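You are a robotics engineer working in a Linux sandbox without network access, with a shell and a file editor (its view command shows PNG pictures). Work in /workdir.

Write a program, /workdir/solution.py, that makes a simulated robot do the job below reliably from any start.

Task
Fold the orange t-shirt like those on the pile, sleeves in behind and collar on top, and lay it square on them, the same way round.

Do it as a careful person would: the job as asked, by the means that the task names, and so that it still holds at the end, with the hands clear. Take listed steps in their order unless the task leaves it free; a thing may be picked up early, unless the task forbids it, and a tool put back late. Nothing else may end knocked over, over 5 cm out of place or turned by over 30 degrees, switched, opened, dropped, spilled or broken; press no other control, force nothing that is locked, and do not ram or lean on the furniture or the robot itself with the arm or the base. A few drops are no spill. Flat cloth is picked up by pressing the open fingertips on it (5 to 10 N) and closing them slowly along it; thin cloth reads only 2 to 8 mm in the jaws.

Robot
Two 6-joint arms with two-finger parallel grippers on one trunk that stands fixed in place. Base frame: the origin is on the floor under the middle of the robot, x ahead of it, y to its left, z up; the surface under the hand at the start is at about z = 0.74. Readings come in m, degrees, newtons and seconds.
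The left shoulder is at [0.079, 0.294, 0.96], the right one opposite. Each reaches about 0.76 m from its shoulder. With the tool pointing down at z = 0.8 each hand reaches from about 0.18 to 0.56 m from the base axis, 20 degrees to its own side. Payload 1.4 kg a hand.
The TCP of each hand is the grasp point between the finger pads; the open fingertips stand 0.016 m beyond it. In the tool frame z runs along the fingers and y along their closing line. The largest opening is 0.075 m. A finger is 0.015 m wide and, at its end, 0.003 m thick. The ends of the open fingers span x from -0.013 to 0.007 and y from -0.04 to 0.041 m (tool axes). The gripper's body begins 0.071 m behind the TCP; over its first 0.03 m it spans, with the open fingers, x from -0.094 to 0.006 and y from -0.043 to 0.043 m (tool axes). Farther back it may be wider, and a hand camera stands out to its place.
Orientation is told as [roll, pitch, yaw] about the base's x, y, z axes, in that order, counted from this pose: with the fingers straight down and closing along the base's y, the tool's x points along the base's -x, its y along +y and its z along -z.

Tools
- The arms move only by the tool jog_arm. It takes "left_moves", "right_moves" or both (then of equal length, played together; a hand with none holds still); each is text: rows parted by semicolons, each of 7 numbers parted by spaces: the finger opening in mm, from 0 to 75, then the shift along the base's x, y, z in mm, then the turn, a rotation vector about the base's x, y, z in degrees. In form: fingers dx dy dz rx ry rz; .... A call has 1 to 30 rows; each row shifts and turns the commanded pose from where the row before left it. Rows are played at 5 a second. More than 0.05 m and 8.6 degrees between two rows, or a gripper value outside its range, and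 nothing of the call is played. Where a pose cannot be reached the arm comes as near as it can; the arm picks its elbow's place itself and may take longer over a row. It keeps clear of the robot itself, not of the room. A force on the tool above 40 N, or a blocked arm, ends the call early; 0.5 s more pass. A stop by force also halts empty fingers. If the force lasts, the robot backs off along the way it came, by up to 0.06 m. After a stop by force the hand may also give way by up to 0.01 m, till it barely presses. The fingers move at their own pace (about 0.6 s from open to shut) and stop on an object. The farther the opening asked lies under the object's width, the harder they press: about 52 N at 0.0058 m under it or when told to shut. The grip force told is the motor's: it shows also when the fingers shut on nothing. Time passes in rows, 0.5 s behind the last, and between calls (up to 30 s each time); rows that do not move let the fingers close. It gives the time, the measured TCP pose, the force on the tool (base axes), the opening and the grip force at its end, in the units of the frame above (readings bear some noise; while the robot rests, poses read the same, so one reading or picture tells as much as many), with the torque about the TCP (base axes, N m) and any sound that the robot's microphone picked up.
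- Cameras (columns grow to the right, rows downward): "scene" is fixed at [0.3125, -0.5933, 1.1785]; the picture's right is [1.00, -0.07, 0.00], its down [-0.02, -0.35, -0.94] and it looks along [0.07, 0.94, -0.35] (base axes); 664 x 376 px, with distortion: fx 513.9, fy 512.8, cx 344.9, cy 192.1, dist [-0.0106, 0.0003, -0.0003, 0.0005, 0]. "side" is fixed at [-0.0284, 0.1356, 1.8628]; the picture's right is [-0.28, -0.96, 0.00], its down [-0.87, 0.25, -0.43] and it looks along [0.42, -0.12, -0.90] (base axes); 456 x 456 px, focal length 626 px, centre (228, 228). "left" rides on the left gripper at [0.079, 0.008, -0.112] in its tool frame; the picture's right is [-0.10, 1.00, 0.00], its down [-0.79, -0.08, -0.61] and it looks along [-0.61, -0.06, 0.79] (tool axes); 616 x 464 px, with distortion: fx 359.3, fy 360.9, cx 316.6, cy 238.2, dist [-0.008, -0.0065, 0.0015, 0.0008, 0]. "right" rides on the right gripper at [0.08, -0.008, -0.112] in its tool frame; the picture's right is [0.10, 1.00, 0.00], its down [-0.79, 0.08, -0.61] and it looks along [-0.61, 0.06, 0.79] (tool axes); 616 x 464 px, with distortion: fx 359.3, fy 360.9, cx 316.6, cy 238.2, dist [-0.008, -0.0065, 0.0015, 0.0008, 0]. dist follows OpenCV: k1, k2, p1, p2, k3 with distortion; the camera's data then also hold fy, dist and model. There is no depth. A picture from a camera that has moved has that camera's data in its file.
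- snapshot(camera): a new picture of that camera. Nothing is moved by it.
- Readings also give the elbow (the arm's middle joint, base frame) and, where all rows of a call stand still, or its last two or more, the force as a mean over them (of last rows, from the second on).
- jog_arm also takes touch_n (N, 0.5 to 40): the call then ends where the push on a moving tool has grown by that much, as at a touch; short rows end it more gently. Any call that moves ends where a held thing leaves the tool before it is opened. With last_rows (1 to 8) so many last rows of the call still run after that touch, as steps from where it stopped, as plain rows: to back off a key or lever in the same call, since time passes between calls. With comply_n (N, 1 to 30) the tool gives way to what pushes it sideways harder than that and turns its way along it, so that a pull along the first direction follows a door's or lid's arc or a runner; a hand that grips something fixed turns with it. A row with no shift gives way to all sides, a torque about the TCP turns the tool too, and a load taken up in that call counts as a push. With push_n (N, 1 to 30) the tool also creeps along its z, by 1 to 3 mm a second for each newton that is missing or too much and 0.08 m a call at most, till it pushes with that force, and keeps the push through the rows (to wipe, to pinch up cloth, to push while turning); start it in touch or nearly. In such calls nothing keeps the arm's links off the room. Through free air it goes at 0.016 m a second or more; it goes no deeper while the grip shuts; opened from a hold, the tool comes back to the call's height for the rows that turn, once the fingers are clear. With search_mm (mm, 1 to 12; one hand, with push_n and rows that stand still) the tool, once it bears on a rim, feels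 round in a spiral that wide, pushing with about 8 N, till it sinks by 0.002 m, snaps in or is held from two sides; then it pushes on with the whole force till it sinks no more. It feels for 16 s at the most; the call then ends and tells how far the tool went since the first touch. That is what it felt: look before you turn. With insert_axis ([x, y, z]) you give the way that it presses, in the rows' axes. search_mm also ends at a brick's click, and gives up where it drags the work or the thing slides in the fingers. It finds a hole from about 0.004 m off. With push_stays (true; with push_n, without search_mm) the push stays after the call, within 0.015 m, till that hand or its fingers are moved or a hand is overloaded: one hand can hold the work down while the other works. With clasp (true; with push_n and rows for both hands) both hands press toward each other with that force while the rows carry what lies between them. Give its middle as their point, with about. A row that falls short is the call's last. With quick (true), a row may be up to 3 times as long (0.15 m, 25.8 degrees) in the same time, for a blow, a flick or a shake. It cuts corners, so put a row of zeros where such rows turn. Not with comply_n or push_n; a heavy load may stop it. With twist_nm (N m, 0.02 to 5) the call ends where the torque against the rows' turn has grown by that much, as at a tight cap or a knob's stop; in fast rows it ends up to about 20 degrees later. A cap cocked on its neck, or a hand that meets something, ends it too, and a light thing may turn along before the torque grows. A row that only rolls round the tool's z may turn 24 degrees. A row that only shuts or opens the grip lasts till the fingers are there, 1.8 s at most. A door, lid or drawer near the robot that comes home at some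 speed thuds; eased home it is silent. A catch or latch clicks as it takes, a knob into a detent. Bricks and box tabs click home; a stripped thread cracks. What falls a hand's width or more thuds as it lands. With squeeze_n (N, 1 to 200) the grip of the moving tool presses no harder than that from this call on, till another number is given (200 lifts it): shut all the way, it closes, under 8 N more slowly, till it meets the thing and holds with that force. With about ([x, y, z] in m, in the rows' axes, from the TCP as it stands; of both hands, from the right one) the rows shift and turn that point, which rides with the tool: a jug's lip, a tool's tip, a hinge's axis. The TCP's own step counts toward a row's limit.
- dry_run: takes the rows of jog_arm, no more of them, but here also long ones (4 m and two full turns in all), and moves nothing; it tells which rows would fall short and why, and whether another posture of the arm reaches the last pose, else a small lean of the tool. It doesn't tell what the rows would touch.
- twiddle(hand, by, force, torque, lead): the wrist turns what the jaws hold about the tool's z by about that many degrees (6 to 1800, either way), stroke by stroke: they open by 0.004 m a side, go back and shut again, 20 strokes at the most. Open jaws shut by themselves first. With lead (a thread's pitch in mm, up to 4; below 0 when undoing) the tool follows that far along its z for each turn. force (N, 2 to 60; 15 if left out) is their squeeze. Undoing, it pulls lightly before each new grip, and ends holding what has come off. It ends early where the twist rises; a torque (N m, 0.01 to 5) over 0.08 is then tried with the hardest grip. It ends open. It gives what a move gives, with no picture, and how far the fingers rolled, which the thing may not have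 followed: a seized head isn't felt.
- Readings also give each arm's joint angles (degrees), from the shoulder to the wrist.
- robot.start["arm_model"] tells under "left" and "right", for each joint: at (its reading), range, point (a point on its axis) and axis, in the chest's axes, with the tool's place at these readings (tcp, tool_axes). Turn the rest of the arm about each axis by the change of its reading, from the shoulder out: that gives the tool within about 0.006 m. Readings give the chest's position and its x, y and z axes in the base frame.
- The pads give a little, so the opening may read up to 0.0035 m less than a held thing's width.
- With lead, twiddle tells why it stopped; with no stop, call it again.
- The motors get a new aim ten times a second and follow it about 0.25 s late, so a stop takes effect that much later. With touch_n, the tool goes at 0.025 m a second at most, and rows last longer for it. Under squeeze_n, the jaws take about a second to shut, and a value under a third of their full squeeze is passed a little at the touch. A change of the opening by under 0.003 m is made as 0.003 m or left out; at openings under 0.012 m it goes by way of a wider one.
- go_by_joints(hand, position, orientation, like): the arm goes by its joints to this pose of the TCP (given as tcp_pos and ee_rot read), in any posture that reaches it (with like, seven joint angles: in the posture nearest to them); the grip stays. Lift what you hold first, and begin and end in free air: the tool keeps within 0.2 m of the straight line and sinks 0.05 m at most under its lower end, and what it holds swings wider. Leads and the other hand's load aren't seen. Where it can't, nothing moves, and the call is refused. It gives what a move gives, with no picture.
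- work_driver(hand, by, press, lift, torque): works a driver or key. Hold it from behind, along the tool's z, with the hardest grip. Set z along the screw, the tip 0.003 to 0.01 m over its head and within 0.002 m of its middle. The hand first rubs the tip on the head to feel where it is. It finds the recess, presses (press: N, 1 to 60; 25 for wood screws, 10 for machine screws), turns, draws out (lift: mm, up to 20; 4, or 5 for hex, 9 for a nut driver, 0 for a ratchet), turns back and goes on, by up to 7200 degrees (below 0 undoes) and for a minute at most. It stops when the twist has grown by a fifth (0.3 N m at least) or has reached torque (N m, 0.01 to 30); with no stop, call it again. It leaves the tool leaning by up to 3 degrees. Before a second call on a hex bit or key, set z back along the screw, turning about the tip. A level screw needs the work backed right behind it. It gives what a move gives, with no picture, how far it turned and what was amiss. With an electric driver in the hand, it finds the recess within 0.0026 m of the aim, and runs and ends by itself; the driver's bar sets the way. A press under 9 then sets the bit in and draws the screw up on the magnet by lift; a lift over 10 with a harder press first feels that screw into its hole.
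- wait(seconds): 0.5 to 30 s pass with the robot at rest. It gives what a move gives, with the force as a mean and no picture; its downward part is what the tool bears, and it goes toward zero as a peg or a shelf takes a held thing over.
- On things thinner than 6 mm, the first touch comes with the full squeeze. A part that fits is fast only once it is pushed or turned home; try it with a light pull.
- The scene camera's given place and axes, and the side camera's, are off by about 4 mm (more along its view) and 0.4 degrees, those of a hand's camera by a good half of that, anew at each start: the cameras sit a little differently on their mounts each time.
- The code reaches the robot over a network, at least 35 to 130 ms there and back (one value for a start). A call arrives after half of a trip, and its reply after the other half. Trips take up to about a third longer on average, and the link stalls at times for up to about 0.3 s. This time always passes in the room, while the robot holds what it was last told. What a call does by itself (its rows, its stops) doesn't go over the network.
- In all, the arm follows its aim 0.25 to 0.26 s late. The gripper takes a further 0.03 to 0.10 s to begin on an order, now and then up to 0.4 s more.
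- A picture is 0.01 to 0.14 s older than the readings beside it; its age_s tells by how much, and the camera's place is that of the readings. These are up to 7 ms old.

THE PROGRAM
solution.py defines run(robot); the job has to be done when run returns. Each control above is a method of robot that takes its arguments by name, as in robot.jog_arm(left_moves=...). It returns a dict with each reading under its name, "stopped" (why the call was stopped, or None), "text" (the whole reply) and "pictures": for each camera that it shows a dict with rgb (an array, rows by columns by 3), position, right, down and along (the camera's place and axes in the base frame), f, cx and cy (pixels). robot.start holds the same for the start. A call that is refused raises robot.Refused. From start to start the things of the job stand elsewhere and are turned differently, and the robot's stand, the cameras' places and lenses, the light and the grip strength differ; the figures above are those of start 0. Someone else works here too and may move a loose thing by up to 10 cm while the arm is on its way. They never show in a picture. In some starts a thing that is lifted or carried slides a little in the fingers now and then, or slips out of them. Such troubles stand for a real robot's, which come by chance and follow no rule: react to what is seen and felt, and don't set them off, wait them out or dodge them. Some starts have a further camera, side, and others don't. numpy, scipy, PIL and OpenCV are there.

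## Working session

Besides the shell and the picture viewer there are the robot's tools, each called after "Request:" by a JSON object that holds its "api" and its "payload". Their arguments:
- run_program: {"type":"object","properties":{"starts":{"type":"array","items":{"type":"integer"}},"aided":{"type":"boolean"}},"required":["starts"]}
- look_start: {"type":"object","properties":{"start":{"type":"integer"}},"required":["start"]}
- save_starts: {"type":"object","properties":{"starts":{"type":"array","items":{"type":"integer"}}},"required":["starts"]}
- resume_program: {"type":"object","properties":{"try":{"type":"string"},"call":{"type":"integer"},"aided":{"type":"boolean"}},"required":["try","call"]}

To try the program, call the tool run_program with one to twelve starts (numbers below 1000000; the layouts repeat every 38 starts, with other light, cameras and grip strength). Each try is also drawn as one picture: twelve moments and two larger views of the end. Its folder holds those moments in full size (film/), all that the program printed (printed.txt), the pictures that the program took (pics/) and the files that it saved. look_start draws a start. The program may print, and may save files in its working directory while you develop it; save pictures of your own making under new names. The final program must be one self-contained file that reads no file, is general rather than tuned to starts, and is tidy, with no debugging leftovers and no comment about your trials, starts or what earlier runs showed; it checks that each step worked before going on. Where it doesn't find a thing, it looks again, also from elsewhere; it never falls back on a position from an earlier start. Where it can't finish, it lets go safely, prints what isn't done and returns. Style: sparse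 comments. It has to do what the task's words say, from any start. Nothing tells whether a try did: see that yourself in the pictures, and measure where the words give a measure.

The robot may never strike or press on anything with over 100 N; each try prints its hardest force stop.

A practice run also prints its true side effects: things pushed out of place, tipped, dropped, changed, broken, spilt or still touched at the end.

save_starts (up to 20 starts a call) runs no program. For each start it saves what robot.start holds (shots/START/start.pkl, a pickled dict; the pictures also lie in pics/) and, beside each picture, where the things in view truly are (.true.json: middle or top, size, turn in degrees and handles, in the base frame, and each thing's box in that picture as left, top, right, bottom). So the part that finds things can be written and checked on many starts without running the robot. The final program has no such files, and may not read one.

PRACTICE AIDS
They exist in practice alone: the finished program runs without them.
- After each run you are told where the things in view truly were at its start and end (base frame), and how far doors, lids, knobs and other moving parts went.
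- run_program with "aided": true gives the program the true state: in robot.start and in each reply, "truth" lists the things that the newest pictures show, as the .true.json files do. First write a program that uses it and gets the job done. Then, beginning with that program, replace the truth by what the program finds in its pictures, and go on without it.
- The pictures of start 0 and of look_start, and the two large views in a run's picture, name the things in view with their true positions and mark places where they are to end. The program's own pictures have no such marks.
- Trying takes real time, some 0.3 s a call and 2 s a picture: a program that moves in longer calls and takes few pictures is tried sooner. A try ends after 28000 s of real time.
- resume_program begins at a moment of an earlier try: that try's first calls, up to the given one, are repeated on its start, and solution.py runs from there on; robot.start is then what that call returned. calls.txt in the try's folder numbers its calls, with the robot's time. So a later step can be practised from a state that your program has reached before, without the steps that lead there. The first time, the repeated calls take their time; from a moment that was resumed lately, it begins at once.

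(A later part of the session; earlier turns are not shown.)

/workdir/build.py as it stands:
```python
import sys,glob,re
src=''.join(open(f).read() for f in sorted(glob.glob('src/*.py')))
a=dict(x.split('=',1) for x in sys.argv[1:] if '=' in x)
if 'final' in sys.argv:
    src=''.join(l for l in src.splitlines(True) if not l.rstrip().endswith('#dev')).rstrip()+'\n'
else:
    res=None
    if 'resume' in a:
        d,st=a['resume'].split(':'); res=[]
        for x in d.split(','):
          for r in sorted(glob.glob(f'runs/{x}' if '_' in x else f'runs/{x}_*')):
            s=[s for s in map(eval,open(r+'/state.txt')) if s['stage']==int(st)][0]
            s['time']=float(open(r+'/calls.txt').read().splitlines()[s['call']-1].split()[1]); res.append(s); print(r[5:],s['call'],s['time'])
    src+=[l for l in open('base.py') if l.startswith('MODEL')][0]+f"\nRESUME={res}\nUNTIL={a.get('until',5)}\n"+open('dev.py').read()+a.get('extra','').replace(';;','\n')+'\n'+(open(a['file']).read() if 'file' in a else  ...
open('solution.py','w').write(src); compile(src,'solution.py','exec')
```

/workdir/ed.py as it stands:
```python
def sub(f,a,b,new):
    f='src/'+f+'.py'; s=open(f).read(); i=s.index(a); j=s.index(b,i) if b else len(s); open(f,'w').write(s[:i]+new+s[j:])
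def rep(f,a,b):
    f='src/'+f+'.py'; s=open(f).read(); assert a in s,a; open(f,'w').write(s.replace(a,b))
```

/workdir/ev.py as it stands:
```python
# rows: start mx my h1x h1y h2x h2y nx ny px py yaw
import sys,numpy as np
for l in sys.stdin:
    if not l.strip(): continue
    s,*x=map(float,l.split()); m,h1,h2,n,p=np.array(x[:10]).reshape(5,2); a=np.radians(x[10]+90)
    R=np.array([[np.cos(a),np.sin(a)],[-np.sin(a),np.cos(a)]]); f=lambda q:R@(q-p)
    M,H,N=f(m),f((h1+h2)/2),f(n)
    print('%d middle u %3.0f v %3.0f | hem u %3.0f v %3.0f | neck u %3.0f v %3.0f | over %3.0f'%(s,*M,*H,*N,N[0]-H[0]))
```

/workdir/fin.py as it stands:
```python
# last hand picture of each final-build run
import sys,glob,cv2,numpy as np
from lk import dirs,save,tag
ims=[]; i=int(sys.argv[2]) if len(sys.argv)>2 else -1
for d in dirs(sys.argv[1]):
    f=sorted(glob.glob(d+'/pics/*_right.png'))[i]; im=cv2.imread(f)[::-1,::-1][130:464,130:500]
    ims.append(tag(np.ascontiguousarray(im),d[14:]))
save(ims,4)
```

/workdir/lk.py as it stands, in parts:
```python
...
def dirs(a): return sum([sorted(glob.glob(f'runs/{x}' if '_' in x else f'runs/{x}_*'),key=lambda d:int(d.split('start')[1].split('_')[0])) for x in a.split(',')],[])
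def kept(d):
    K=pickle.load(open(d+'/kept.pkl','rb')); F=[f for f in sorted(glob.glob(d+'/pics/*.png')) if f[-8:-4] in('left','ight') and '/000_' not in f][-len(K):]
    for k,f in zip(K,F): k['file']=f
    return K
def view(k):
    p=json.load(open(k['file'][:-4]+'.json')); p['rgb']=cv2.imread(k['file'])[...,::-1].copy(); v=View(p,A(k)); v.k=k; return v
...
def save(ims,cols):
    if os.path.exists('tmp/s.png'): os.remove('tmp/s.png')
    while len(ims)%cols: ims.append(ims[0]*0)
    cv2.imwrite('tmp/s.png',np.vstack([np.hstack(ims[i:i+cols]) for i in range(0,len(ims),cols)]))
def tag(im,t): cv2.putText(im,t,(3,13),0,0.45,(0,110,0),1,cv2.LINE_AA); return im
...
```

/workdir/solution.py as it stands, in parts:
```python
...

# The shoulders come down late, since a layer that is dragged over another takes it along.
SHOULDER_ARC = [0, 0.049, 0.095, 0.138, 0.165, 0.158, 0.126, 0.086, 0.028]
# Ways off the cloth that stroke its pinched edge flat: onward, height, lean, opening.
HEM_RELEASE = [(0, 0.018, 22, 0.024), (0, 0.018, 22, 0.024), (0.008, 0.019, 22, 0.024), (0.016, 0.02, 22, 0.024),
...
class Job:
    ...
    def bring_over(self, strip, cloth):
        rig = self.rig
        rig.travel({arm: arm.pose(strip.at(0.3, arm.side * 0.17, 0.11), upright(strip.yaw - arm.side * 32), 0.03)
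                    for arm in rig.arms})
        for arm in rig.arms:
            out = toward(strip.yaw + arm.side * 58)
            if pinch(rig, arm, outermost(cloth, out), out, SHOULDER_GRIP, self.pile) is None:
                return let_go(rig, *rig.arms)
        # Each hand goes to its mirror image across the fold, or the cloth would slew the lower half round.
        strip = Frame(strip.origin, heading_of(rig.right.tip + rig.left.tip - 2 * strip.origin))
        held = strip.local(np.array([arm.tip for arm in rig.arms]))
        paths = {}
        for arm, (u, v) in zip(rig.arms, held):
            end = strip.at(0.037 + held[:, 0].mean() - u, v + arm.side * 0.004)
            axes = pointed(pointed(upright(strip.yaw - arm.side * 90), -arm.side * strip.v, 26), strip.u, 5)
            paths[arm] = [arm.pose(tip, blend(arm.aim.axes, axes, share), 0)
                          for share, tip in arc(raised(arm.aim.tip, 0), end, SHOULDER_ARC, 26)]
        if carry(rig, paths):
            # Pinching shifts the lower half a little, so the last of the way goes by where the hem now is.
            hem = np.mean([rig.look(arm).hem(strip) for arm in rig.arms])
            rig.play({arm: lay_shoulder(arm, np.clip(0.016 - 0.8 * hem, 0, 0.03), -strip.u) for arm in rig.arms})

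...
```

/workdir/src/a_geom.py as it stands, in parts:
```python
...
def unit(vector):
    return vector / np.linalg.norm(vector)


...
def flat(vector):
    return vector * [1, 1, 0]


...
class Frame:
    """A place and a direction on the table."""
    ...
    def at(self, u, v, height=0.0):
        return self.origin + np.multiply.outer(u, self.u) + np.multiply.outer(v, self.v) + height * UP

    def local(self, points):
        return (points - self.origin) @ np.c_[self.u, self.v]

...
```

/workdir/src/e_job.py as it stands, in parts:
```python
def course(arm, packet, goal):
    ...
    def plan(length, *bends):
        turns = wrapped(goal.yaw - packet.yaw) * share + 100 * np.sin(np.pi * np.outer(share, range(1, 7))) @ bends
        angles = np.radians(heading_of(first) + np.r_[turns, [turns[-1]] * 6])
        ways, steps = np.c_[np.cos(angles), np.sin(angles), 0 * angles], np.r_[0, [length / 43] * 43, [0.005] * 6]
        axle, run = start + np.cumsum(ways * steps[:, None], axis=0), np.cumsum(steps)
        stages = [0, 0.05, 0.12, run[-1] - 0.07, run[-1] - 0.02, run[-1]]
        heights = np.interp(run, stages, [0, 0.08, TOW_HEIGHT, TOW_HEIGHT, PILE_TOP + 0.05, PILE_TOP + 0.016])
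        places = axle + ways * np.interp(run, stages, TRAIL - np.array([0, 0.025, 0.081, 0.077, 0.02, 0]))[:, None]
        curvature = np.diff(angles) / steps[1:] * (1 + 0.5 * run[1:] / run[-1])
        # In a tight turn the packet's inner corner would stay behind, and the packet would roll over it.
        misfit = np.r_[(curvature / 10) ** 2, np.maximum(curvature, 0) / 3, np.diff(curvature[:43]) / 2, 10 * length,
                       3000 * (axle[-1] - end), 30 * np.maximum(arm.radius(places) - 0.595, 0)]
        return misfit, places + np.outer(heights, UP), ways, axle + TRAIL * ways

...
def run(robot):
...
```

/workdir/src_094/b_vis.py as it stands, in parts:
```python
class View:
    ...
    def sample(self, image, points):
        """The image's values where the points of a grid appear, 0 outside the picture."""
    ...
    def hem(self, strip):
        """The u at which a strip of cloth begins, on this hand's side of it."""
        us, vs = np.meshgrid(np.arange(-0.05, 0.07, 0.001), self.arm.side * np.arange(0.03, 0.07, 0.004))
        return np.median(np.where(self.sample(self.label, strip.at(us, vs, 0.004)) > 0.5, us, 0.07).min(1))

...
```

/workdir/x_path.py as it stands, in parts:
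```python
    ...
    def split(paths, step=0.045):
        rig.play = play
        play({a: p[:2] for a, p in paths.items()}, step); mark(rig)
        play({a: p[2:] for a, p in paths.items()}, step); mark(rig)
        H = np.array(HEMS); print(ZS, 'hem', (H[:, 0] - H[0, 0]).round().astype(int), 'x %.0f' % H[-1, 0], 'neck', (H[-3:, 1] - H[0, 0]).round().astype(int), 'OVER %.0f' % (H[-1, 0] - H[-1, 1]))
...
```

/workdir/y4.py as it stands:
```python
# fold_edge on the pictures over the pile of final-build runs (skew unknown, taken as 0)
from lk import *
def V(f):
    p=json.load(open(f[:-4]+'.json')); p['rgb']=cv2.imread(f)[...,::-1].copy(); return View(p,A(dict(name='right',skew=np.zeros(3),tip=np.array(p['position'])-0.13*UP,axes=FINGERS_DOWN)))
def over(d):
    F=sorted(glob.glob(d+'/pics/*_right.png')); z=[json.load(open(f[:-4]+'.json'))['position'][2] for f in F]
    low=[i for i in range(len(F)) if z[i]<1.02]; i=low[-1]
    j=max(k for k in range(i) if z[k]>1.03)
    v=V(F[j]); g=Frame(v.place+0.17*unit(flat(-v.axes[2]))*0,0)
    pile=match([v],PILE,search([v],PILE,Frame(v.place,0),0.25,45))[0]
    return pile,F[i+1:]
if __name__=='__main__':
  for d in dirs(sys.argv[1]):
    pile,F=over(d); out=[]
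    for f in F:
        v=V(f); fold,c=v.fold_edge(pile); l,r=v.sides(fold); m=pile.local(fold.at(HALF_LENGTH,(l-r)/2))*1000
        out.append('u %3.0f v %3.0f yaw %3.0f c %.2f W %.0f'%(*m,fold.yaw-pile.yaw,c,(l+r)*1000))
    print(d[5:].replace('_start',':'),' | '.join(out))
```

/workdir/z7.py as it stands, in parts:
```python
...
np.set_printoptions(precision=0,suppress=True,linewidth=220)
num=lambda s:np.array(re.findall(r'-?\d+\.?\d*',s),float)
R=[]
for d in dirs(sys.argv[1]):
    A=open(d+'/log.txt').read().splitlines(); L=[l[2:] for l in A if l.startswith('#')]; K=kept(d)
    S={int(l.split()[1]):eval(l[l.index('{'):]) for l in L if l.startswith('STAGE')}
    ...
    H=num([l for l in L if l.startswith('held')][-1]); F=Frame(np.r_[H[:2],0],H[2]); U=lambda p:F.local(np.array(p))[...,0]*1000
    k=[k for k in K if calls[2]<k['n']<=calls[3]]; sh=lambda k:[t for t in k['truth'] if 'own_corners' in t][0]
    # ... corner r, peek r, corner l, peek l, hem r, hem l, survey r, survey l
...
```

```bash
cd /workdir && cat > z8.py <<'E'
from lk import *
import re
np.set_printoptions(precision=0,suppress=True,linewidth=220)
num=lambda s:np.array(re.findall(r'-?\d+\.?\d*',s),float)
R=[];ims=[]
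for d in dirs(sys.argv[1]):
    L=[l[2:] for l in open(d+'/log.txt') if l.startswith('#')]; K=kept(d)
    calls={int(l.split()[1]):int(l.split()[3]) for l in L if l.startswith('STAGE')}
    H=num([l for l in L if l.startswith('held')][-1]); F=Frame(np.r_[H[:2],0],H[2]); U=lambda p:F.local(np.array(p))[...,0]*1000
    k=[k for k in K if calls[2]<k['n']<=calls[3]]; sh=lambda k:[t for t in k['truth'] if 'own_corners' in t][0]
    def over(t):
        c=np.array(t['own_corners']); h=c[:2].mean(0); n=np.array(t['neck']); u=unit(flat((n+h)/2-t['centre'])); return (n-h)@u*1000
    V=[view(x) for x in k[-4:-2]]; hem=[v.hem(F)*1000 for v in V]; fold=[]
    for v in V:
        us,vs=np.meshgrid(np.arange(0.12,0.27,0.001),v.arm.side*np.arange(0.06,0.08,0.004))
        fold.append(np.median(np.where(v.sample(v.label,F.at(us,vs,0.014))>0.5,us,0).max(1))*1000)
        uu,vv=np.meshgrid(np.arange(0.27,-0.06,-0.0016),np.arange(0.13,-0.13,-0.0016),indexing='ij')
        ims.append(tag(v.sample(v.rgb,F.at(uu,vv,0.012))[...,::-1].copy(),d[14:]))
    en=sh(k[-1]); r=np.r_[over(en),over(sh(K[-1])),hem,fold,np.mean(fold)-np.mean(hem),U(sh(k[-4])['corners']).max()]
    R.append(r); print(d[5:].replace('_start',':').ljust(10),r)
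R=np.array(R); print(R.mean(0),R.std(0),sep='\n'); print(np.round(np.corrcoef(R.T)[:2]*100)); save(ims[:16],8)
E
python3 z8.py 092; python3 z8.py 082 | tail -4;  python3 z8.py 092 >/dev/null
```

```text
092:17101  [ 39.  36.   2.  11. 184. 164. 167. 200.]
092:17109  [ 26.  12. -10.   4. 203. 168. 188. 203.]
092:19013  [  7.  -2.   2.   7. 195. 172. 178. 217.]
092:19015  [ 20.  10.  11.  12. 191. 165. 166. 214.]
092:20906  [ 15.  -3.   0.   3. 196. 173. 182. 203.]
092:20919  [ 13.   7.  -5.   1. 196. 167. 183. 197.]
092:20937  [ 14.   9.   4.  11. 200. 162. 173. 201.]
092:22807  [ 14.   1.   2.   3. 188. 165. 174. 206.]
092:22808  [ 23.   9.   4.  21. 190. 163. 164. 213.]
092:22814  [ 19.   4.  -2.   7. 189. 163. 173. 205.]
092:22820  [ 31.  24.  10.   9. 182. 174. 168. 198.]
092:22821  [ 11.   3.  -3.   4. 193. 171. 181. 208.]
[ 19.   9.   1.   8. 192. 167. 175. 205.]
[ 9. 11.  6.  5.  6.  4.  7.  6.]
[[100.  92.  20.  40. -50. -17. -47. -41.]
 [ 92. 100.  25.  35. -49. -17. -46. -47.]]
[ 13.   5.  -4.  -1. 187. 162. 177. 201.]
[10. 10.  8.  9.  7.  6.  9.  7.]
[[100.  87.  58.  88.  14.  -0. -66.  -6.]
 [ 87. 100.  53.  80.   9.  -4. -63. -23.]]
```

View /workdir/tmp/s.png

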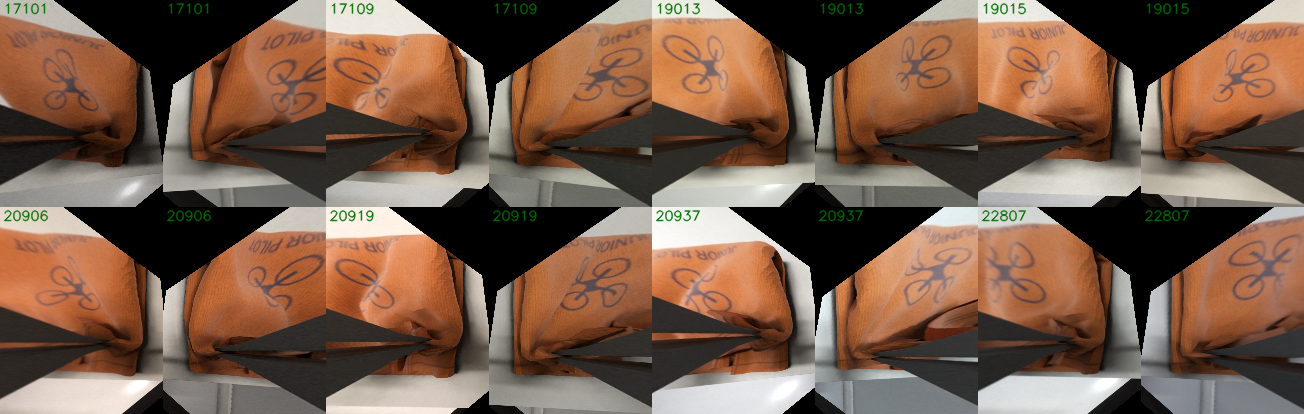

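```bash
cd /workdir && python3 - <<'E'
from lk import *
ims=[]
for d in dirs('092'):
    K=kept(d); st=[eval(l) for l in open(d+'/state.txt')]; c3=st[2]['call']; p=st[2]['job']['packet']; F=Frame(np.array(p[1]),p[2])
    a,b=[view(k) for k in K if k['n'] in (c3-1,c3)]
    uu,vv=np.meshgrid(np.arange(0.15,-0.13,-0.0011),np.arange(0.13,-0.13,-0.0011),indexing='ij'); P=F.at(uu,vv,0.016)
    A_,B_=a.sample(a.rgb,P),b.sample(b.rgb,P); la,lb=np.abs(a.sample(a.label,P)),np.abs(b.sample(b.label,P))
    w=(la*(2+np.sign(vv))>lb*(2-np.sign(vv)))
    im=np.where(w[...,None],A_,B_)[...,::-1].copy()
    for u in (0.1,-0.1): cv2.line(im,(0,int((0.15-u)/0.0011)),(300,int((0.15-u)/0.0011)),(200,0,0),1)
    ims.append(tag(im,d[14:]))
save(ims,6)
E
```

```text
(no output)
```

View /workdir/tmp/s.png

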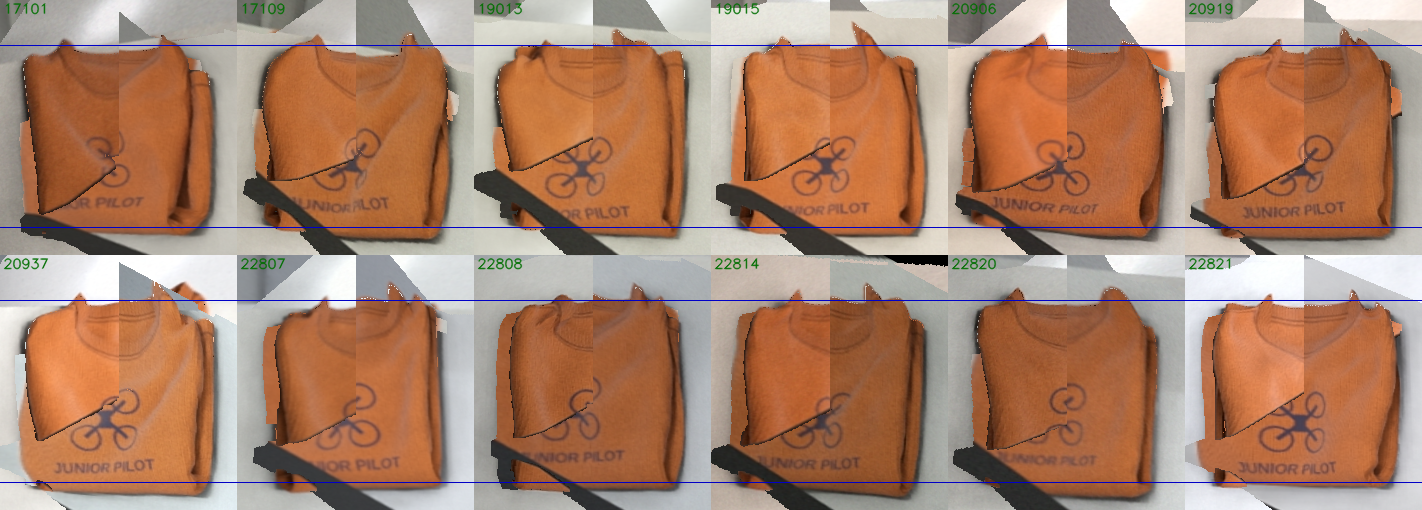

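```bash
cd /workdir && python3 - <<'E'
from ed import *
rep('e_job',"strip.at(0.037 + held[:, 0].mean() - u, v + arm.side * 0.004)","strip.at(SHOULDER_END[arm.name] + held[:, 0].mean() - u, v + arm.side * 0.004)")
rep('a_geom',"""# The shoulders come down late, since a layer that is dragged over another takes it along.
SHOULDER_ARC = [0, 0.049, 0.095, 0.138, 0.165, 0.158, 0.126, 0.086, 0.028]
""","""# On their way to the hem the shoulders come down late, or they would drag the lower half along.
SHOULDER_ARC = [0, 0.049, 0.095, 0.138, 0.165, 0.158, 0.126, 0.086, 0.028]
SHOULDER_END = {'right': 0.031, 'left': 0.039}
""")
E
python3 build.py final && awk 'length>120' solution.py; cp solution.py final_095.py; cp -r src src_095; sed -n 18,72p solution.py
```

```text
UP = np.array([0.0, 0.0, 1.0])
FINGERS_DOWN = np.diag([-1.0, 1.0, -1.0])
FINGERTIPS = np.array([-0.003, 0.0, 0.016])
WRIST_LEVER = 0.206
CAMERA = np.array([0.082, 0.0, -0.128])
CAMERA_ROOM = 0.194

Pose = namedtuple('Pose', 'tip axes opening')
Shape = namedtuple('Shape', 'outline heights')
Grip = namedtuple('Grip', 'depth gap tilt thickness')


class Trouble(Exception):
    """A step that could not be done."""


def mirrored(half):
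    half = np.array(half)
    return np.vstack([half, half[-2::-1] * [1, -1]])


SHIRT = Shape(mirrored([(0, 0), (0, 0.1665), (0.265, 0.168), (0.25, 0.203), (0.34, 0.26), (0.38, 0.195),
                        (0.405, 0.142), (0.44, 0.067), (0.453, 0.053), (0.44, 0.03), (0.435, 0)]), [0.003])
PILE = Shape(mirrored([(-0.113, 0), (-0.111, 0.074), (-0.098, 0.087), (0.074, 0.091), (0.088, 0.081),
                       (0.106, 0.05), (0.093, 0.03), (0.09, 0)]), [0.01, 0.032])
PILE_TOP = 0.042
PILE_LENGTH = 0.218
PILE_WIDTH = 0.189
TRUNK = 0.224
HALF_LENGTH = 0.104
HALF_WIDTH = 0.086
CLEAR_SHADOW = 0.17
CLEAR_OUTLINE = 0.08
TRAIL = 0.18
TOW_HEIGHT = 0.16
LEAD = np.array([-0.085, -0.084])
HEM_GRIP = Grip(0.025, 0.005, 3, 0.005)
SLEEVE_GRIP = Grip(0.022, 0.006, 5, 0.005)
SHOULDER_GRIP = Grip(0.026, 0.006, 5, 0.018)
PACKET_GRIP = Grip(0.028, 0.008, 15, 0.022)

# On their way to the hem the shoulders come down late, or they would drag the lower half along.
SHOULDER_ARC = [0, 0.049, 0.095, 0.138, 0.165, 0.158, 0.126, 0.086, 0.028]
SHOULDER_END = {'right': 0.031, 'left': 0.039}
# Ways off the cloth that stroke its pinched edge flat: onward, height, lean, opening.
HEM_RELEASE = [(0, 0.018, 22, 0.024), (0, 0.018, 22, 0.024), (0.008, 0.019, 22, 0.024), (0.016, 0.02, 22, 0.024),
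               (0.025, 0.021, 22, 0.024), (0.025, 0.045, 16, 0.024), (0.025, 0.07, 10, 0.024)]
SLEEVE_RELEASE = [(0.004, 0.025, 13, 0.008), (0.008, 0.025, 12, 0.016), (0.012, 0.025, 10, 0.024),
                  (0.02, 0.023, 8, 0.024), (0.03, 0.023, 4, 0.024), (0.038, 0.03, 0, 0.024),
                  (0.035, 0.05, 0, 0.024), (0.02, 0.085, 0, 0.024)]
PACKET_RELEASE = [(0, 0, 20, 0.012), (0.004, 0.002, 20, 0.022), (0.012, 0.003, 20, 0.026), (0.022, 0.004, 20, 0.026),
                  (0.035, 0.006, 14, 0.026), (0.05, 0.02, 8, 0.026), (0.05, 0.05, 0, 0.026), (0.03, 0.09, 0, 0.026)]
# The same for a shoulder: share of the stroke, height, opening.
SHOULDER_RELEASE = [(0, 0.028, 0), (0, 0.028, 0), (0.1, 0.028, 0.01), (0.2, 0.028, 0.018), (0.3, 0.028, 0.024),
                    (0.5, 0.024, 0.024), (0.8, 0.024, 0.024), (1, 0.034, 0.024), (1, 0.07, 0.024), (0.5, 0.11, 0.024)]
```

Request:
{"api": "run_program", "payload": {"starts": [26601,26613,26624,26637,26625,26626,26627,26629,26630,26631,26633,26634]}}

```text
start 26601: the program ran to its end; ended at 274 s after 163 calls; force stops 0; side effects: none; picture: runs/095_start26601/film.png
truly, at the start (base frame, m): orange t-shirt middle [0.514, 0.113, 0.742], its own corners (two of the hem, then the upper outer ends) [[0.315, -0.091, 0.742], [0.257, 0.237, 0.742], [0.584, 0.382, 0.743], [0.671, -0.116, 0.743]], the middle of its top edge [0.714, 0.148, 0.742], 100% lying open; folded orange t-shirt middle [0.421, -0.3, 0.771], turned -105.0 degrees; folded orange t-shirt middle [0.431, -0.3, 0.75], turned -108.0 degrees
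truly, at the end (base frame, m): orange t-shirt middle [0.414, -0.292, 0.794], its own corners (two of the hem, then the upper outer ends) [[0.507, -0.294, 0.791], [0.496, -0.316, 0.791], [0.451, -0.267, 0.79], [0.429, -0.323, 0.795]], the middle of its top edge [0.524, -0.311, 0.783], 28% lying open; folded orange t-shirt middle [0.423, -0.301, 0.771], turned -105.0 degrees; folded orange t-shirt middle [0.432, -0.301, 0.75], turned -107.0 degrees

start 26613: the program ran to its end; ended at 274 s after 165 calls; force stops 0; side effects: none; picture: runs/095_start26613/film.png
truly, at the start (base frame, m): orange t-shirt middle [0.474, 0.11, 0.742], its own corners (two of the hem, then the upper outer ends) [[0.248, -0.063, 0.742], [0.237, 0.269, 0.742], [0.581, 0.366, 0.743], [0.597, -0.138, 0.743]], the middle of its top edge [0.677, 0.117, 0.742], 100% lying open; folded orange t-shirt middle [0.47, -0.344, 0.771], turned -79.0 degrees; folded orange t-shirt middle [0.481, -0.332, 0.75], turned -82.0 degrees
truly, at the end (base frame, m): orange t-shirt middle [0.463, -0.351, 0.794], its own corners (two of the hem, then the upper outer ends) [[0.566, -0.316, 0.794], [0.567, -0.333, 0.794], [0.47, -0.308, 0.791], [0.505, -0.372, 0.796]], the middle of its top edge [0.55, -0.315, 0.797], 27% lying open; folded orange t-shirt middle [0.471, -0.345, 0.771], turned -79.0 degrees; folded orange t-shirt middle [0.482, -0.332, 0.75], turned -82.0 degrees

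start 26624: the program ran to its end; ended at 264 s after 159 calls; force stops 0; side effects: none; picture: runs/095_start26624/film.png
truly, at the start (base frame, m): orange t-shirt middle [0.531, -0.07, 0.742], its own corners (two of the hem, then the upper outer ends) [[0.321, -0.263, 0.742], [0.281, 0.067, 0.742], [0.615, 0.194, 0.743], [0.675, -0.307, 0.743]], the middle of its top edge [0.732, -0.046, 0.742], 100% lying open; folded orange t-shirt middle [0.447, -0.489, 0.771], turned -109.0 degrees; folded orange t-shirt middle [0.456, -0.487, 0.75], turned -111.0 degrees
truly, at the end (base frame, m): orange t-shirt middle [0.442, -0.485, 0.794], its own corners (two of the hem, then the upper outer ends) [[0.537, -0.5, 0.79], [0.518, -0.536, 0.791], [0.477, -0.453, 0.79], [0.45, -0.534, 0.795]], the middle of its top edge [0.546, -0.524, 0.785], 27% lying open; folded orange t-shirt middle [0.45, -0.491, 0.771], turned -109.0 degrees; folded orange t-shirt middle [0.459, -0.489, 0.75], turned -111.0 degrees

start 26637: the program ran to its end; ended at 284 s after 163 calls; force stops 0; side effects: none; picture: runs/095_start26637/film.png
truly, at the start (base frame, m): orange t-shirt middle [0.55, 0.126, 0.742], its own corners (two of the hem, then the upper outer ends) [[0.345, -0.072, 0.742], [0.297, 0.257, 0.742], [0.627, 0.392, 0.743], [0.7, -0.107, 0.743]], the middle of its top edge [0.751, 0.155, 0.742], 100% lying open; folded orange t-shirt middle [0.452, -0.298, 0.771], turned -99.0 degrees; folded orange t-shirt middle [0.462, -0.301, 0.75], turned -101.0 degrees
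truly, at the end (base frame, m): orange t-shirt middle [0.444, -0.303, 0.794], its own corners (two of the hem, then the upper outer ends) [[0.536, -0.31, 0.791], [0.526, -0.352, 0.79], [0.497, -0.296, 0.79], [0.436, -0.302, 0.797]], the middle of its top edge [0.554, -0.305, 0.788], 29% lying open; folded orange t-shirt middle [0.454, -0.299, 0.771], turned -99.0 degrees; folded orange t-shirt middle [0.464, -0.302, 0.75], turned -101.0 degrees

start 26625: the program ran to its end; ended at 245 s after 151 calls; force stops 0; side effects: none; picture: runs/095_start26625/film.png
truly, at the start (base frame, m): orange t-shirt middle [0.478, -0.026, 0.742], its own corners (two of the hem, then the upper outer ends) [[0.264, -0.214, 0.742], [0.232, 0.117, 0.742], [0.568, 0.236, 0.743], [0.616, -0.267, 0.743]], the middle of its top edge [0.68, -0.007, 0.742], 100% lying open; folded orange t-shirt middle [0.356, -0.413, 0.771], turned -91.0 degrees; folded orange t-shirt middle [0.366, -0.411, 0.75], turned -94.0 degrees
truly, at the end (base frame, m): orange t-shirt middle [0.343, -0.413, 0.794], its own corners (two of the hem, then the upper outer ends) [[0.438, -0.396, 0.791], [0.443, -0.424, 0.794], [0.372, -0.365, 0.79], [0.367, -0.456, 0.796]], the middle of its top edge [0.451, -0.423, 0.795], 25% lying open; folded orange t-shirt middle [0.359, -0.413, 0.771], turned -91.0 degrees; folded orange t-shirt middle [0.369, -0.411, 0.75], turned -94.0 degrees

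start 26626: the program ran to its end; ended at 246 s after 144 calls; force stops 0; side effects: none; picture: runs/095_start26626/film.png
truly, at the start (base frame, m): orange t-shirt middle [0.504, -0.06, 0.742], its own corners (two of the hem, then the upper outer ends) [[0.282, -0.238, 0.742], [0.264, 0.094, 0.742], [0.605, 0.199, 0.743], [0.632, -0.305, 0.743]], the middle of its top edge [0.707, -0.049, 0.742], 100% lying open; folded orange t-shirt middle [0.381, -0.429, 0.771], turned -83.0 degrees; folded orange t-shirt middle [0.393, -0.419, 0.75], turned -85.0 degrees
truly, at the end (base frame, m): orange t-shirt middle [0.378, -0.43, 0.793], its own corners (two of the hem, then the upper outer ends) [[0.471, -0.386, 0.79], [0.471, -0.427, 0.79], [0.401, -0.396, 0.789], [0.405, -0.461, 0.795]], the middle of its top edge [0.486, -0.426, 0.789], 28% lying open; folded orange t-shirt middle [0.383, -0.428, 0.771], turned -83.0 degrees; folded orange t-shirt middle [0.394, -0.419, 0.75], turned -85.0 degrees

start 26627: the program ran to its end; ended at 281 s after 162 calls; force stops 0; side effects: none; picture: runs/095_start26627/film.png
truly, at the start (base frame, m): orange t-shirt middle [0.435, -0.018, 0.742], its own corners (two of the hem, then the upper outer ends) [[0.243, -0.228, 0.742], [0.174, 0.097, 0.742], [0.495, 0.253, 0.743], [0.599, -0.241, 0.743]], the middle of its top edge [0.633, 0.024, 0.742], 100% lying open; folded orange t-shirt middle [0.297, -0.485, 0.771], turned -86.0 degrees; folded orange t-shirt middle [0.309, -0.479, 0.75], turned -89.0 degrees
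truly, at the end (base frame, m): orange t-shirt middle [0.28, -0.495, 0.793], its own corners (two of the hem, then the upper outer ends) [[0.36, -0.473, 0.79], [0.361, -0.509, 0.79], [0.306, -0.454, 0.79], [0.309, -0.523, 0.795]], the middle of its top edge [0.397, -0.487, 0.783], 30% lying open; folded orange t-shirt middle [0.298, -0.485, 0.771], turned -86.0 degrees; folded orange t-shirt middle [0.31, -0.479, 0.75], turned -89.0 degrees

start 26629: the program ran to its end; ended at 254 s after 154 calls; force stops 0; side effects: none; picture: runs/095_start26629/film.png
truly, at the start (base frame, m): orange t-shirt middle [0.495, -0.045, 0.742], its own corners (two of the hem, then the upper outer ends) [[0.27, -0.22, 0.742], [0.258, 0.113, 0.742], [0.601, 0.212, 0.743], [0.619, -0.293, 0.743]], the middle of its top edge [0.698, -0.037, 0.742], 100% lying open; folded orange t-shirt middle [0.468, -0.444, 0.771], turned -75.0 degrees; folded orange t-shirt middle [0.478, -0.431, 0.75], turned -78.0 degrees
truly, at the end (base frame, m): orange t-shirt middle [0.465, -0.444, 0.794], its own corners (two of the hem, then the upper outer ends) [[0.55, -0.409, 0.79], [0.553, -0.428, 0.791], [0.477, -0.47, 0.792], [0.506, -0.461, 0.8]], the middle of its top edge [0.566, -0.411, 0.788], 27% lying open; folded orange t-shirt middle [0.469, -0.444, 0.771], turned -75.0 degrees; folded orange t-shirt middle [0.479, -0.431, 0.75], turned -78.0 degrees

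start 26630: the program ran to its end; ended at 239 s after 143 calls; force stops 0; side effects: none; picture: runs/095_start26630/film.png
truly, at the start (base frame, m): orange t-shirt middle [0.49, 0.019, 0.742], its own corners (two of the hem, then the upper outer ends) [[0.287, -0.181, 0.742], [0.236, 0.148, 0.742], [0.565, 0.286, 0.743], [0.642, -0.213, 0.743]], the middle of its top edge [0.69, 0.05, 0.742], 100% lying open; folded orange t-shirt middle [0.462, -0.417, 0.771], turned -66.0 degrees; folded orange t-shirt middle [0.47, -0.41, 0.75], turned -69.0 degrees
truly, at the end (base frame, m): orange t-shirt middle [0.458, -0.419, 0.793], its own corners (two of the hem, then the upper outer ends) [[0.543, -0.368, 0.79], [0.551, -0.398, 0.79], [0.455, -0.382, 0.791], [0.471, -0.427, 0.798]], the middle of its top edge [0.558, -0.38, 0.79], 28% lying open; folded orange t-shirt middle [0.463, -0.417, 0.771], turned -66.0 degrees; folded orange t-shirt middle [0.471, -0.41, 0.75], turned -69.0 degrees

start 26631: the program ran to its end; ended at 253 s after 155 calls; force stops 0; side effects: none; picture: runs/095_start26631/film.png
truly, at the start (base frame, m): orange t-shirt middle [0.503, 0.079, 0.742], its own corners (two of the hem, then the upper outer ends) [[0.295, -0.116, 0.742], [0.252, 0.215, 0.742], [0.585, 0.344, 0.743], [0.649, -0.157, 0.743]], the middle of its top edge [0.704, 0.105, 0.742], 100% lying open; folded orange t-shirt middle [0.438, -0.381, 0.771], turned -75.0 degrees; folded orange t-shirt middle [0.448, -0.369, 0.75], turned -78.0 degrees
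truly, at the end (base frame, m): orange t-shirt middle [0.432, -0.382, 0.793], its own corners (two of the hem, then the upper outer ends) [[0.53, -0.339, 0.791], [0.53, -0.379, 0.79], [0.447, -0.347, 0.79], [0.454, -0.398, 0.791]], the middle of its top edge [0.533, -0.359, 0.789], 27% lying open; folded orange t-shirt middle [0.44, -0.381, 0.771], turned -75.0 degrees; folded orange t-shirt middle [0.45, -0.369, 0.75], turned -78.0 degrees

start 26633: the program ran to its end; ended at 251 s after 153 calls; force stops 0; side effects: none; picture: runs/095_start26633/film.png
truly, at the start (base frame, m): orange t-shirt middle [0.484, -0.109, 0.742], its own corners (two of the hem, then the upper outer ends) [[0.225, -0.228, 0.742], [0.288, 0.098, 0.742], [0.645, 0.117, 0.743], [0.549, -0.379, 0.743]], the middle of its top edge [0.683, -0.148, 0.742], 100% lying open; folded orange t-shirt middle [0.428, -0.599, 0.771], turned -75.0 degrees; folded orange t-shirt middle [0.437, -0.587, 0.75], turned -77.0 degrees
truly, at the end (base frame, m): orange t-shirt middle [0.42, -0.596, 0.793], its own corners (two of the hem, then the upper outer ends) [[0.498, -0.551, 0.79], [0.52, -0.59, 0.791], [0.467, -0.584, 0.787], [0.444, -0.573, 0.788]], the middle of its top edge [0.525, -0.569, 0.788], 29% lying open; folded orange t-shirt middle [0.429, -0.6, 0.771], turned -75.0 degrees; folded orange t-shirt middle [0.438, -0.587, 0.75], turned -77.0 degrees

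start 26634: the program ran to its end; ended at 254 s after 150 calls; force stops 0; side effects: none; picture: runs/095_start26634/film.png
truly, at the start (base frame, m): orange t-shirt middle [0.522, -0.023, 0.742], its own corners (two of the hem, then the upper outer ends) [[0.311, -0.215, 0.742], [0.273, 0.116, 0.742], [0.608, 0.24, 0.743], [0.664, -0.261, 0.743]], the middle of its top edge [0.724, -0.001, 0.742], 100% lying open; folded orange t-shirt middle [0.503, -0.531, 0.771], turned -56.0 degrees; folded orange t-shirt middle [0.507, -0.526, 0.75], turned -59.0 degrees
truly, at the end (base frame, m): orange t-shirt middle [0.498, -0.529, 0.794], its own corners (two of the hem, then the upper outer ends) [[0.577, -0.469, 0.797], [0.59, -0.484, 0.791], [0.506, -0.494, 0.79], [0.542, -0.533, 0.795]], the middle of its top edge [0.581, -0.475, 0.799], 28% lying open; folded orange t-shirt middle [0.503, -0.531, 0.771], turned -56.0 degrees; folded orange t-shirt middle [0.509, -0.525, 0.75], turned -59.0 degrees
```

```bash
cd /workdir && cat runs/095_*/printed.txt; python3 fin.py 095; python3 ev.py <<'E'
26601 414 -292 507 -294 496 -316 524 -311 423 -301 -105
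26613 463 -351 566 -316 567 -333 550 -315 471 -345 -79
26624 442 -485 537 -500 518 -536 546 -524 450 -491 -109
26625 343 -413 438 -396 443 -424 451 -423 359 -413 -91
26626 378 -430 471 -386 471 -427 486 -426 383 -428 -83
26627 280 -495 360 -473 361 -509 397 -487 298 -485 -86
26629 465 -444 550 -409 553 -428 566 -411 469 -444 -75
26630 458 -419 543 -368 551 -398 558 -380 463 -417 -66
26631 432 -382 530 -339 530 -379 533 -359 440 -381 -75
26633 420 -596 498 -551 520 -590 525 -569 429 -600 -75
26634 498 -529 577 -469 590 -484 581 -475 503 -531 -56
26637 444 -303 536 -310 526 -352 554 -305 454 -299 -99
E
python3 y4.py 095
```

```text
26601 middle u -11 v   6 | hem u  77 v  16 | neck u 100 v  16 | over  23
26613 middle u  -9 v  -4 | hem u  98 v   2 | neck u  83 v  14 | over -14
26624 middle u -10 v   3 | hem u  82 v  -0 | neck u 102 v   0 | over  19
26625 middle u -16 v  -0 | hem u  81 v   4 | neck u  92 v  -8 | over  11
26626 middle u  -5 v  -1 | hem u  90 v  11 | neck u 102 v -11 | over  13
26627 middle u -19 v  -9 | hem u  62 v -10 | neck u  99 v  -9 | over  37
26629 middle u  -4 v   1 | hem u  86 v   3 | neck u 102 v   7 | over  16
26630 middle u  -5 v   0 | hem u  91 v  -3 | neck u 102 v  -5 | over  11
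26631 middle u  -8 v   1 | hem u  93 v  -2 | neck u  96 v  -3 | over   3
26633 middle u  -8 v   6 | hem u  85 v   8 | neck u 101 v   5 | over  16
26634 middle u  -3 v   4 | hem u  97 v   0 | neck u  96 v   3 | over  -1
26637 middle u  -9 v  -6 | hem u  81 v -20 | neck u 100 v  10 | over  19
095:26601 u  23 v   1 yaw  -2 c 0.35 W 188 | u -17 v   1 yaw  -1 c 0.13 W 188
095:26613 u  39 v  -9 yaw -19 c 0.31 W 198 | u -14 v  -8 yaw  -2 c 0.13 W 180
095:26624 u  32 v  -1 yaw -10 c 0.32 W 191 | u -10 v  -3 yaw  -2 c 0.13 W 188
095:26625 u  29 v   3 yaw   2 c 0.37 W 190 | u  -8 v  -6 yaw  -3 c 0.13 W 186
095:26626 u  28 v  -5 yaw   4 c 0.36 W 207 | u  -4 v  -7 yaw   1 c 0.32 W 202
095:26627 u  31 v -14 yaw  -6 c 0.37 W 198 | u -20 v  -1 yaw   0 c 0.14 W 202
095:26629 u  43 v -18 yaw -14 c 0.35 W 196 | u  -6 v  -2 yaw   2 c 0.28 W 193
095:26630 u  42 v -15 yaw -13 c 0.37 W 192 | u  -5 v   6 yaw  -0 c 0.24 W 192
095:26631 u  25 v  -0 yaw  -1 c 0.38 W 194 | u  -5 v  -4 yaw   0 c 0.33 W 194
095:26633 u  28 v -19 yaw -10 c 0.35 W 192 | u -14 v   3 yaw  -1 c 0.14 W 196
095:26634 u  37 v -10 yaw  -4 c 0.38 W 182 | u  -6 v   4 yaw   2 c 0.26 W 188
095:26637 u  48 v -17 yaw -16 c 0.34 W 210 | u -12 v  -2 yaw   5 c 0.13 W 201
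```

View /workdir/tmp/s.png

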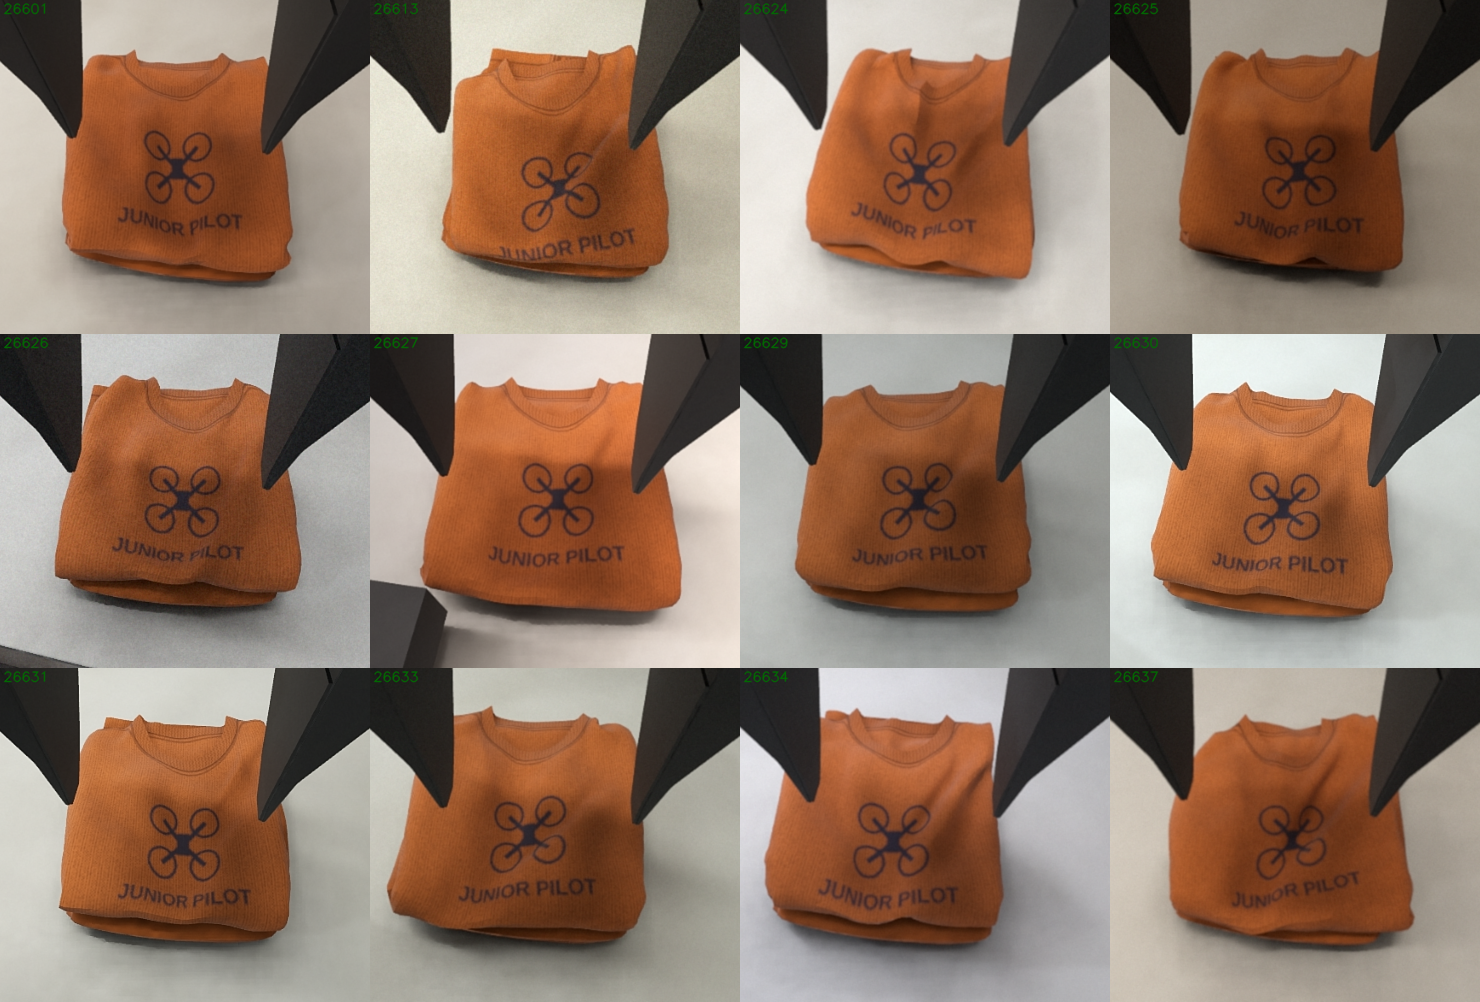

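```bash
cd /workdir && python3 - <<'E'
from lk import *
ims=[]
for d in ('runs/095_start26613','runs/095_start26637'):
    F=[f for f in sorted(glob.glob(d+'/pics/*.png')) if f[-8:-4] in('left','ight')]
    for i in (-11,-10,-9,-8,-7,-5,-4,-3,-2,-1):
        f=F[i]; ims.append(tag(cv2.resize(cv2.imread(f)[0:360,40:580],(300,200)),d[14:]+' '+os.path.basename(f)[:-4]))
save(ims,5)
E
```

```text
(no output)
```

View /workdir/tmp/s.png

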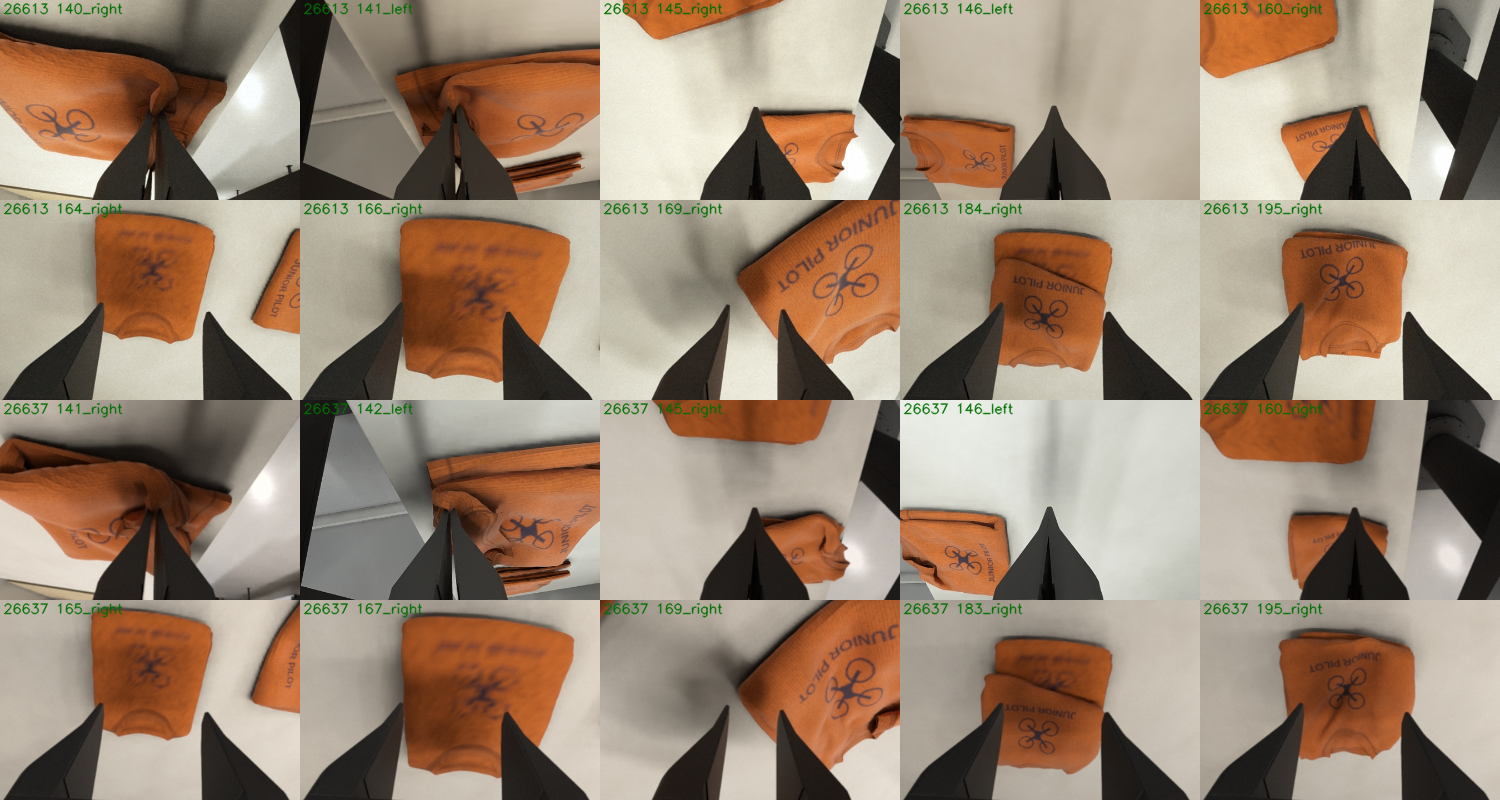

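```bash
cd /workdir && python3 - <<'E'
from ed import *
rep('e_job',"run[-1] - 0.07, run[-1] - 0.02, run[-1]]","run[-1] - 0.035, run[-1] - 0.012, run[-1]]")
E
python3 build.py; cat z2.py | head -30; for r in 080 082 092; do grep -h -m1 "^# print" runs/${r}_*/log.txt | awk '{printf "%s ", $6}'; echo; done
```

```text
from lk import *
import re
exec(open('src/e_job.py').read().split('class Job')[0])
exec([l for l in open('base.py') if l.startswith('MODEL')][0])
REACH_COST,LEFT,SMOOTH,LIMIT=eval(os.environ.get("RC","30,3,3,0.59"))
num=lambda s:np.array(re.findall(r'-?\d+\.?\d*',s),float)
arm=A(dict(name='right',skew=np.zeros(3),tip=UP,axes=FINGERS_DOWN)); arm.base=raised(np.array(MODEL['right']['point'][0]),0)
def cases(a):
    for d in dirs(a):
        L=[l[2:] for l in open(d+'/log.txt') if l.startswith('#')]
        try:
            p=num([l for l in L if l.startswith('packet')][-1]); g=num([l for l in L if l.startswith('goal')][-1])
        except IndexError: continue
        P=[num(l) for l in L if l.startswith('print')]
        yield d,Frame(np.r_[p[:2],0],p[2]),Frame(np.r_[g[:2],0],g[2]),P[0] if P else None
def radius(ways,drops):
    ax=drops-TRAIL*ways; return 1/(np.linalg.norm(np.diff(ways,axis=0),axis=1)/np.linalg.norm(np.diff(ax,axis=0),axis=1)).max()
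def draw(p,g,pl,w,dr,t):
    im=np.full((330,260,3),255,np.uint8); px=lambda P:np.round(np.c_[(0.08-P[:,1])*400,(0.78-P[:,0])*400]).astype(np.int32)
    im=np.full((240,320,3),255,np.uint8)
    cv2.polylines(im,[px(g.at(*(PILE.outline-[0.02,0]).T)),px(p.at(*PILE.outline.T))],True,(0,140,255),1)
    ax=dr-TRAIL*w; wing=ax+0.06*w+0.11*np.cross(w,UP)
    for P,c in ((pl,(255,0,0)),(ax,(0,0,0)),(wing,(0,0,255))): cv2.polylines(im,[px(P)],False,c,1)
    return tag(im,t)
if __name__=='__main__':
    print(arm.base); R=[]; ims=[]
    for d,p,g,P in cases(sys.argv[1]):
        pl,w,dr=course(arm,p,g); r=radius(w,dr); R.append((r,d,p,g,pl,w,dr,P))
    R.sort(key=lambda x:x[0])
    for r,d,p,g,pl,w,dr,P in R: print(d[5:].replace('_start',':'),int(d.split('start')[1])%38,'R %.3f reach %.3f yaw %.0f->%.0f'%(r,arm.radius(pl).max(),p.yaw,g.yaw),'' if P is None else 'u %.0f v %.0f yaw %.0f'%(P[1]*1000,P[2]*1000,P[3]))
2.000 0.000 -1.000 -12.500 0.000 0.000 -2.000 1.000 -0.500 1.500 -1.500 8.000 
-2.500 -1.000 -0.500 -9.500 -7.000 -7.500 -4.000 -6.500 -4.500 -7.000 2.000 -1.500 
5.000 -1.000 -1.000 -2.000 -13.000 -2.500 2.500 -5.500 -13.500 -12.500 -4.500 1.000 
```

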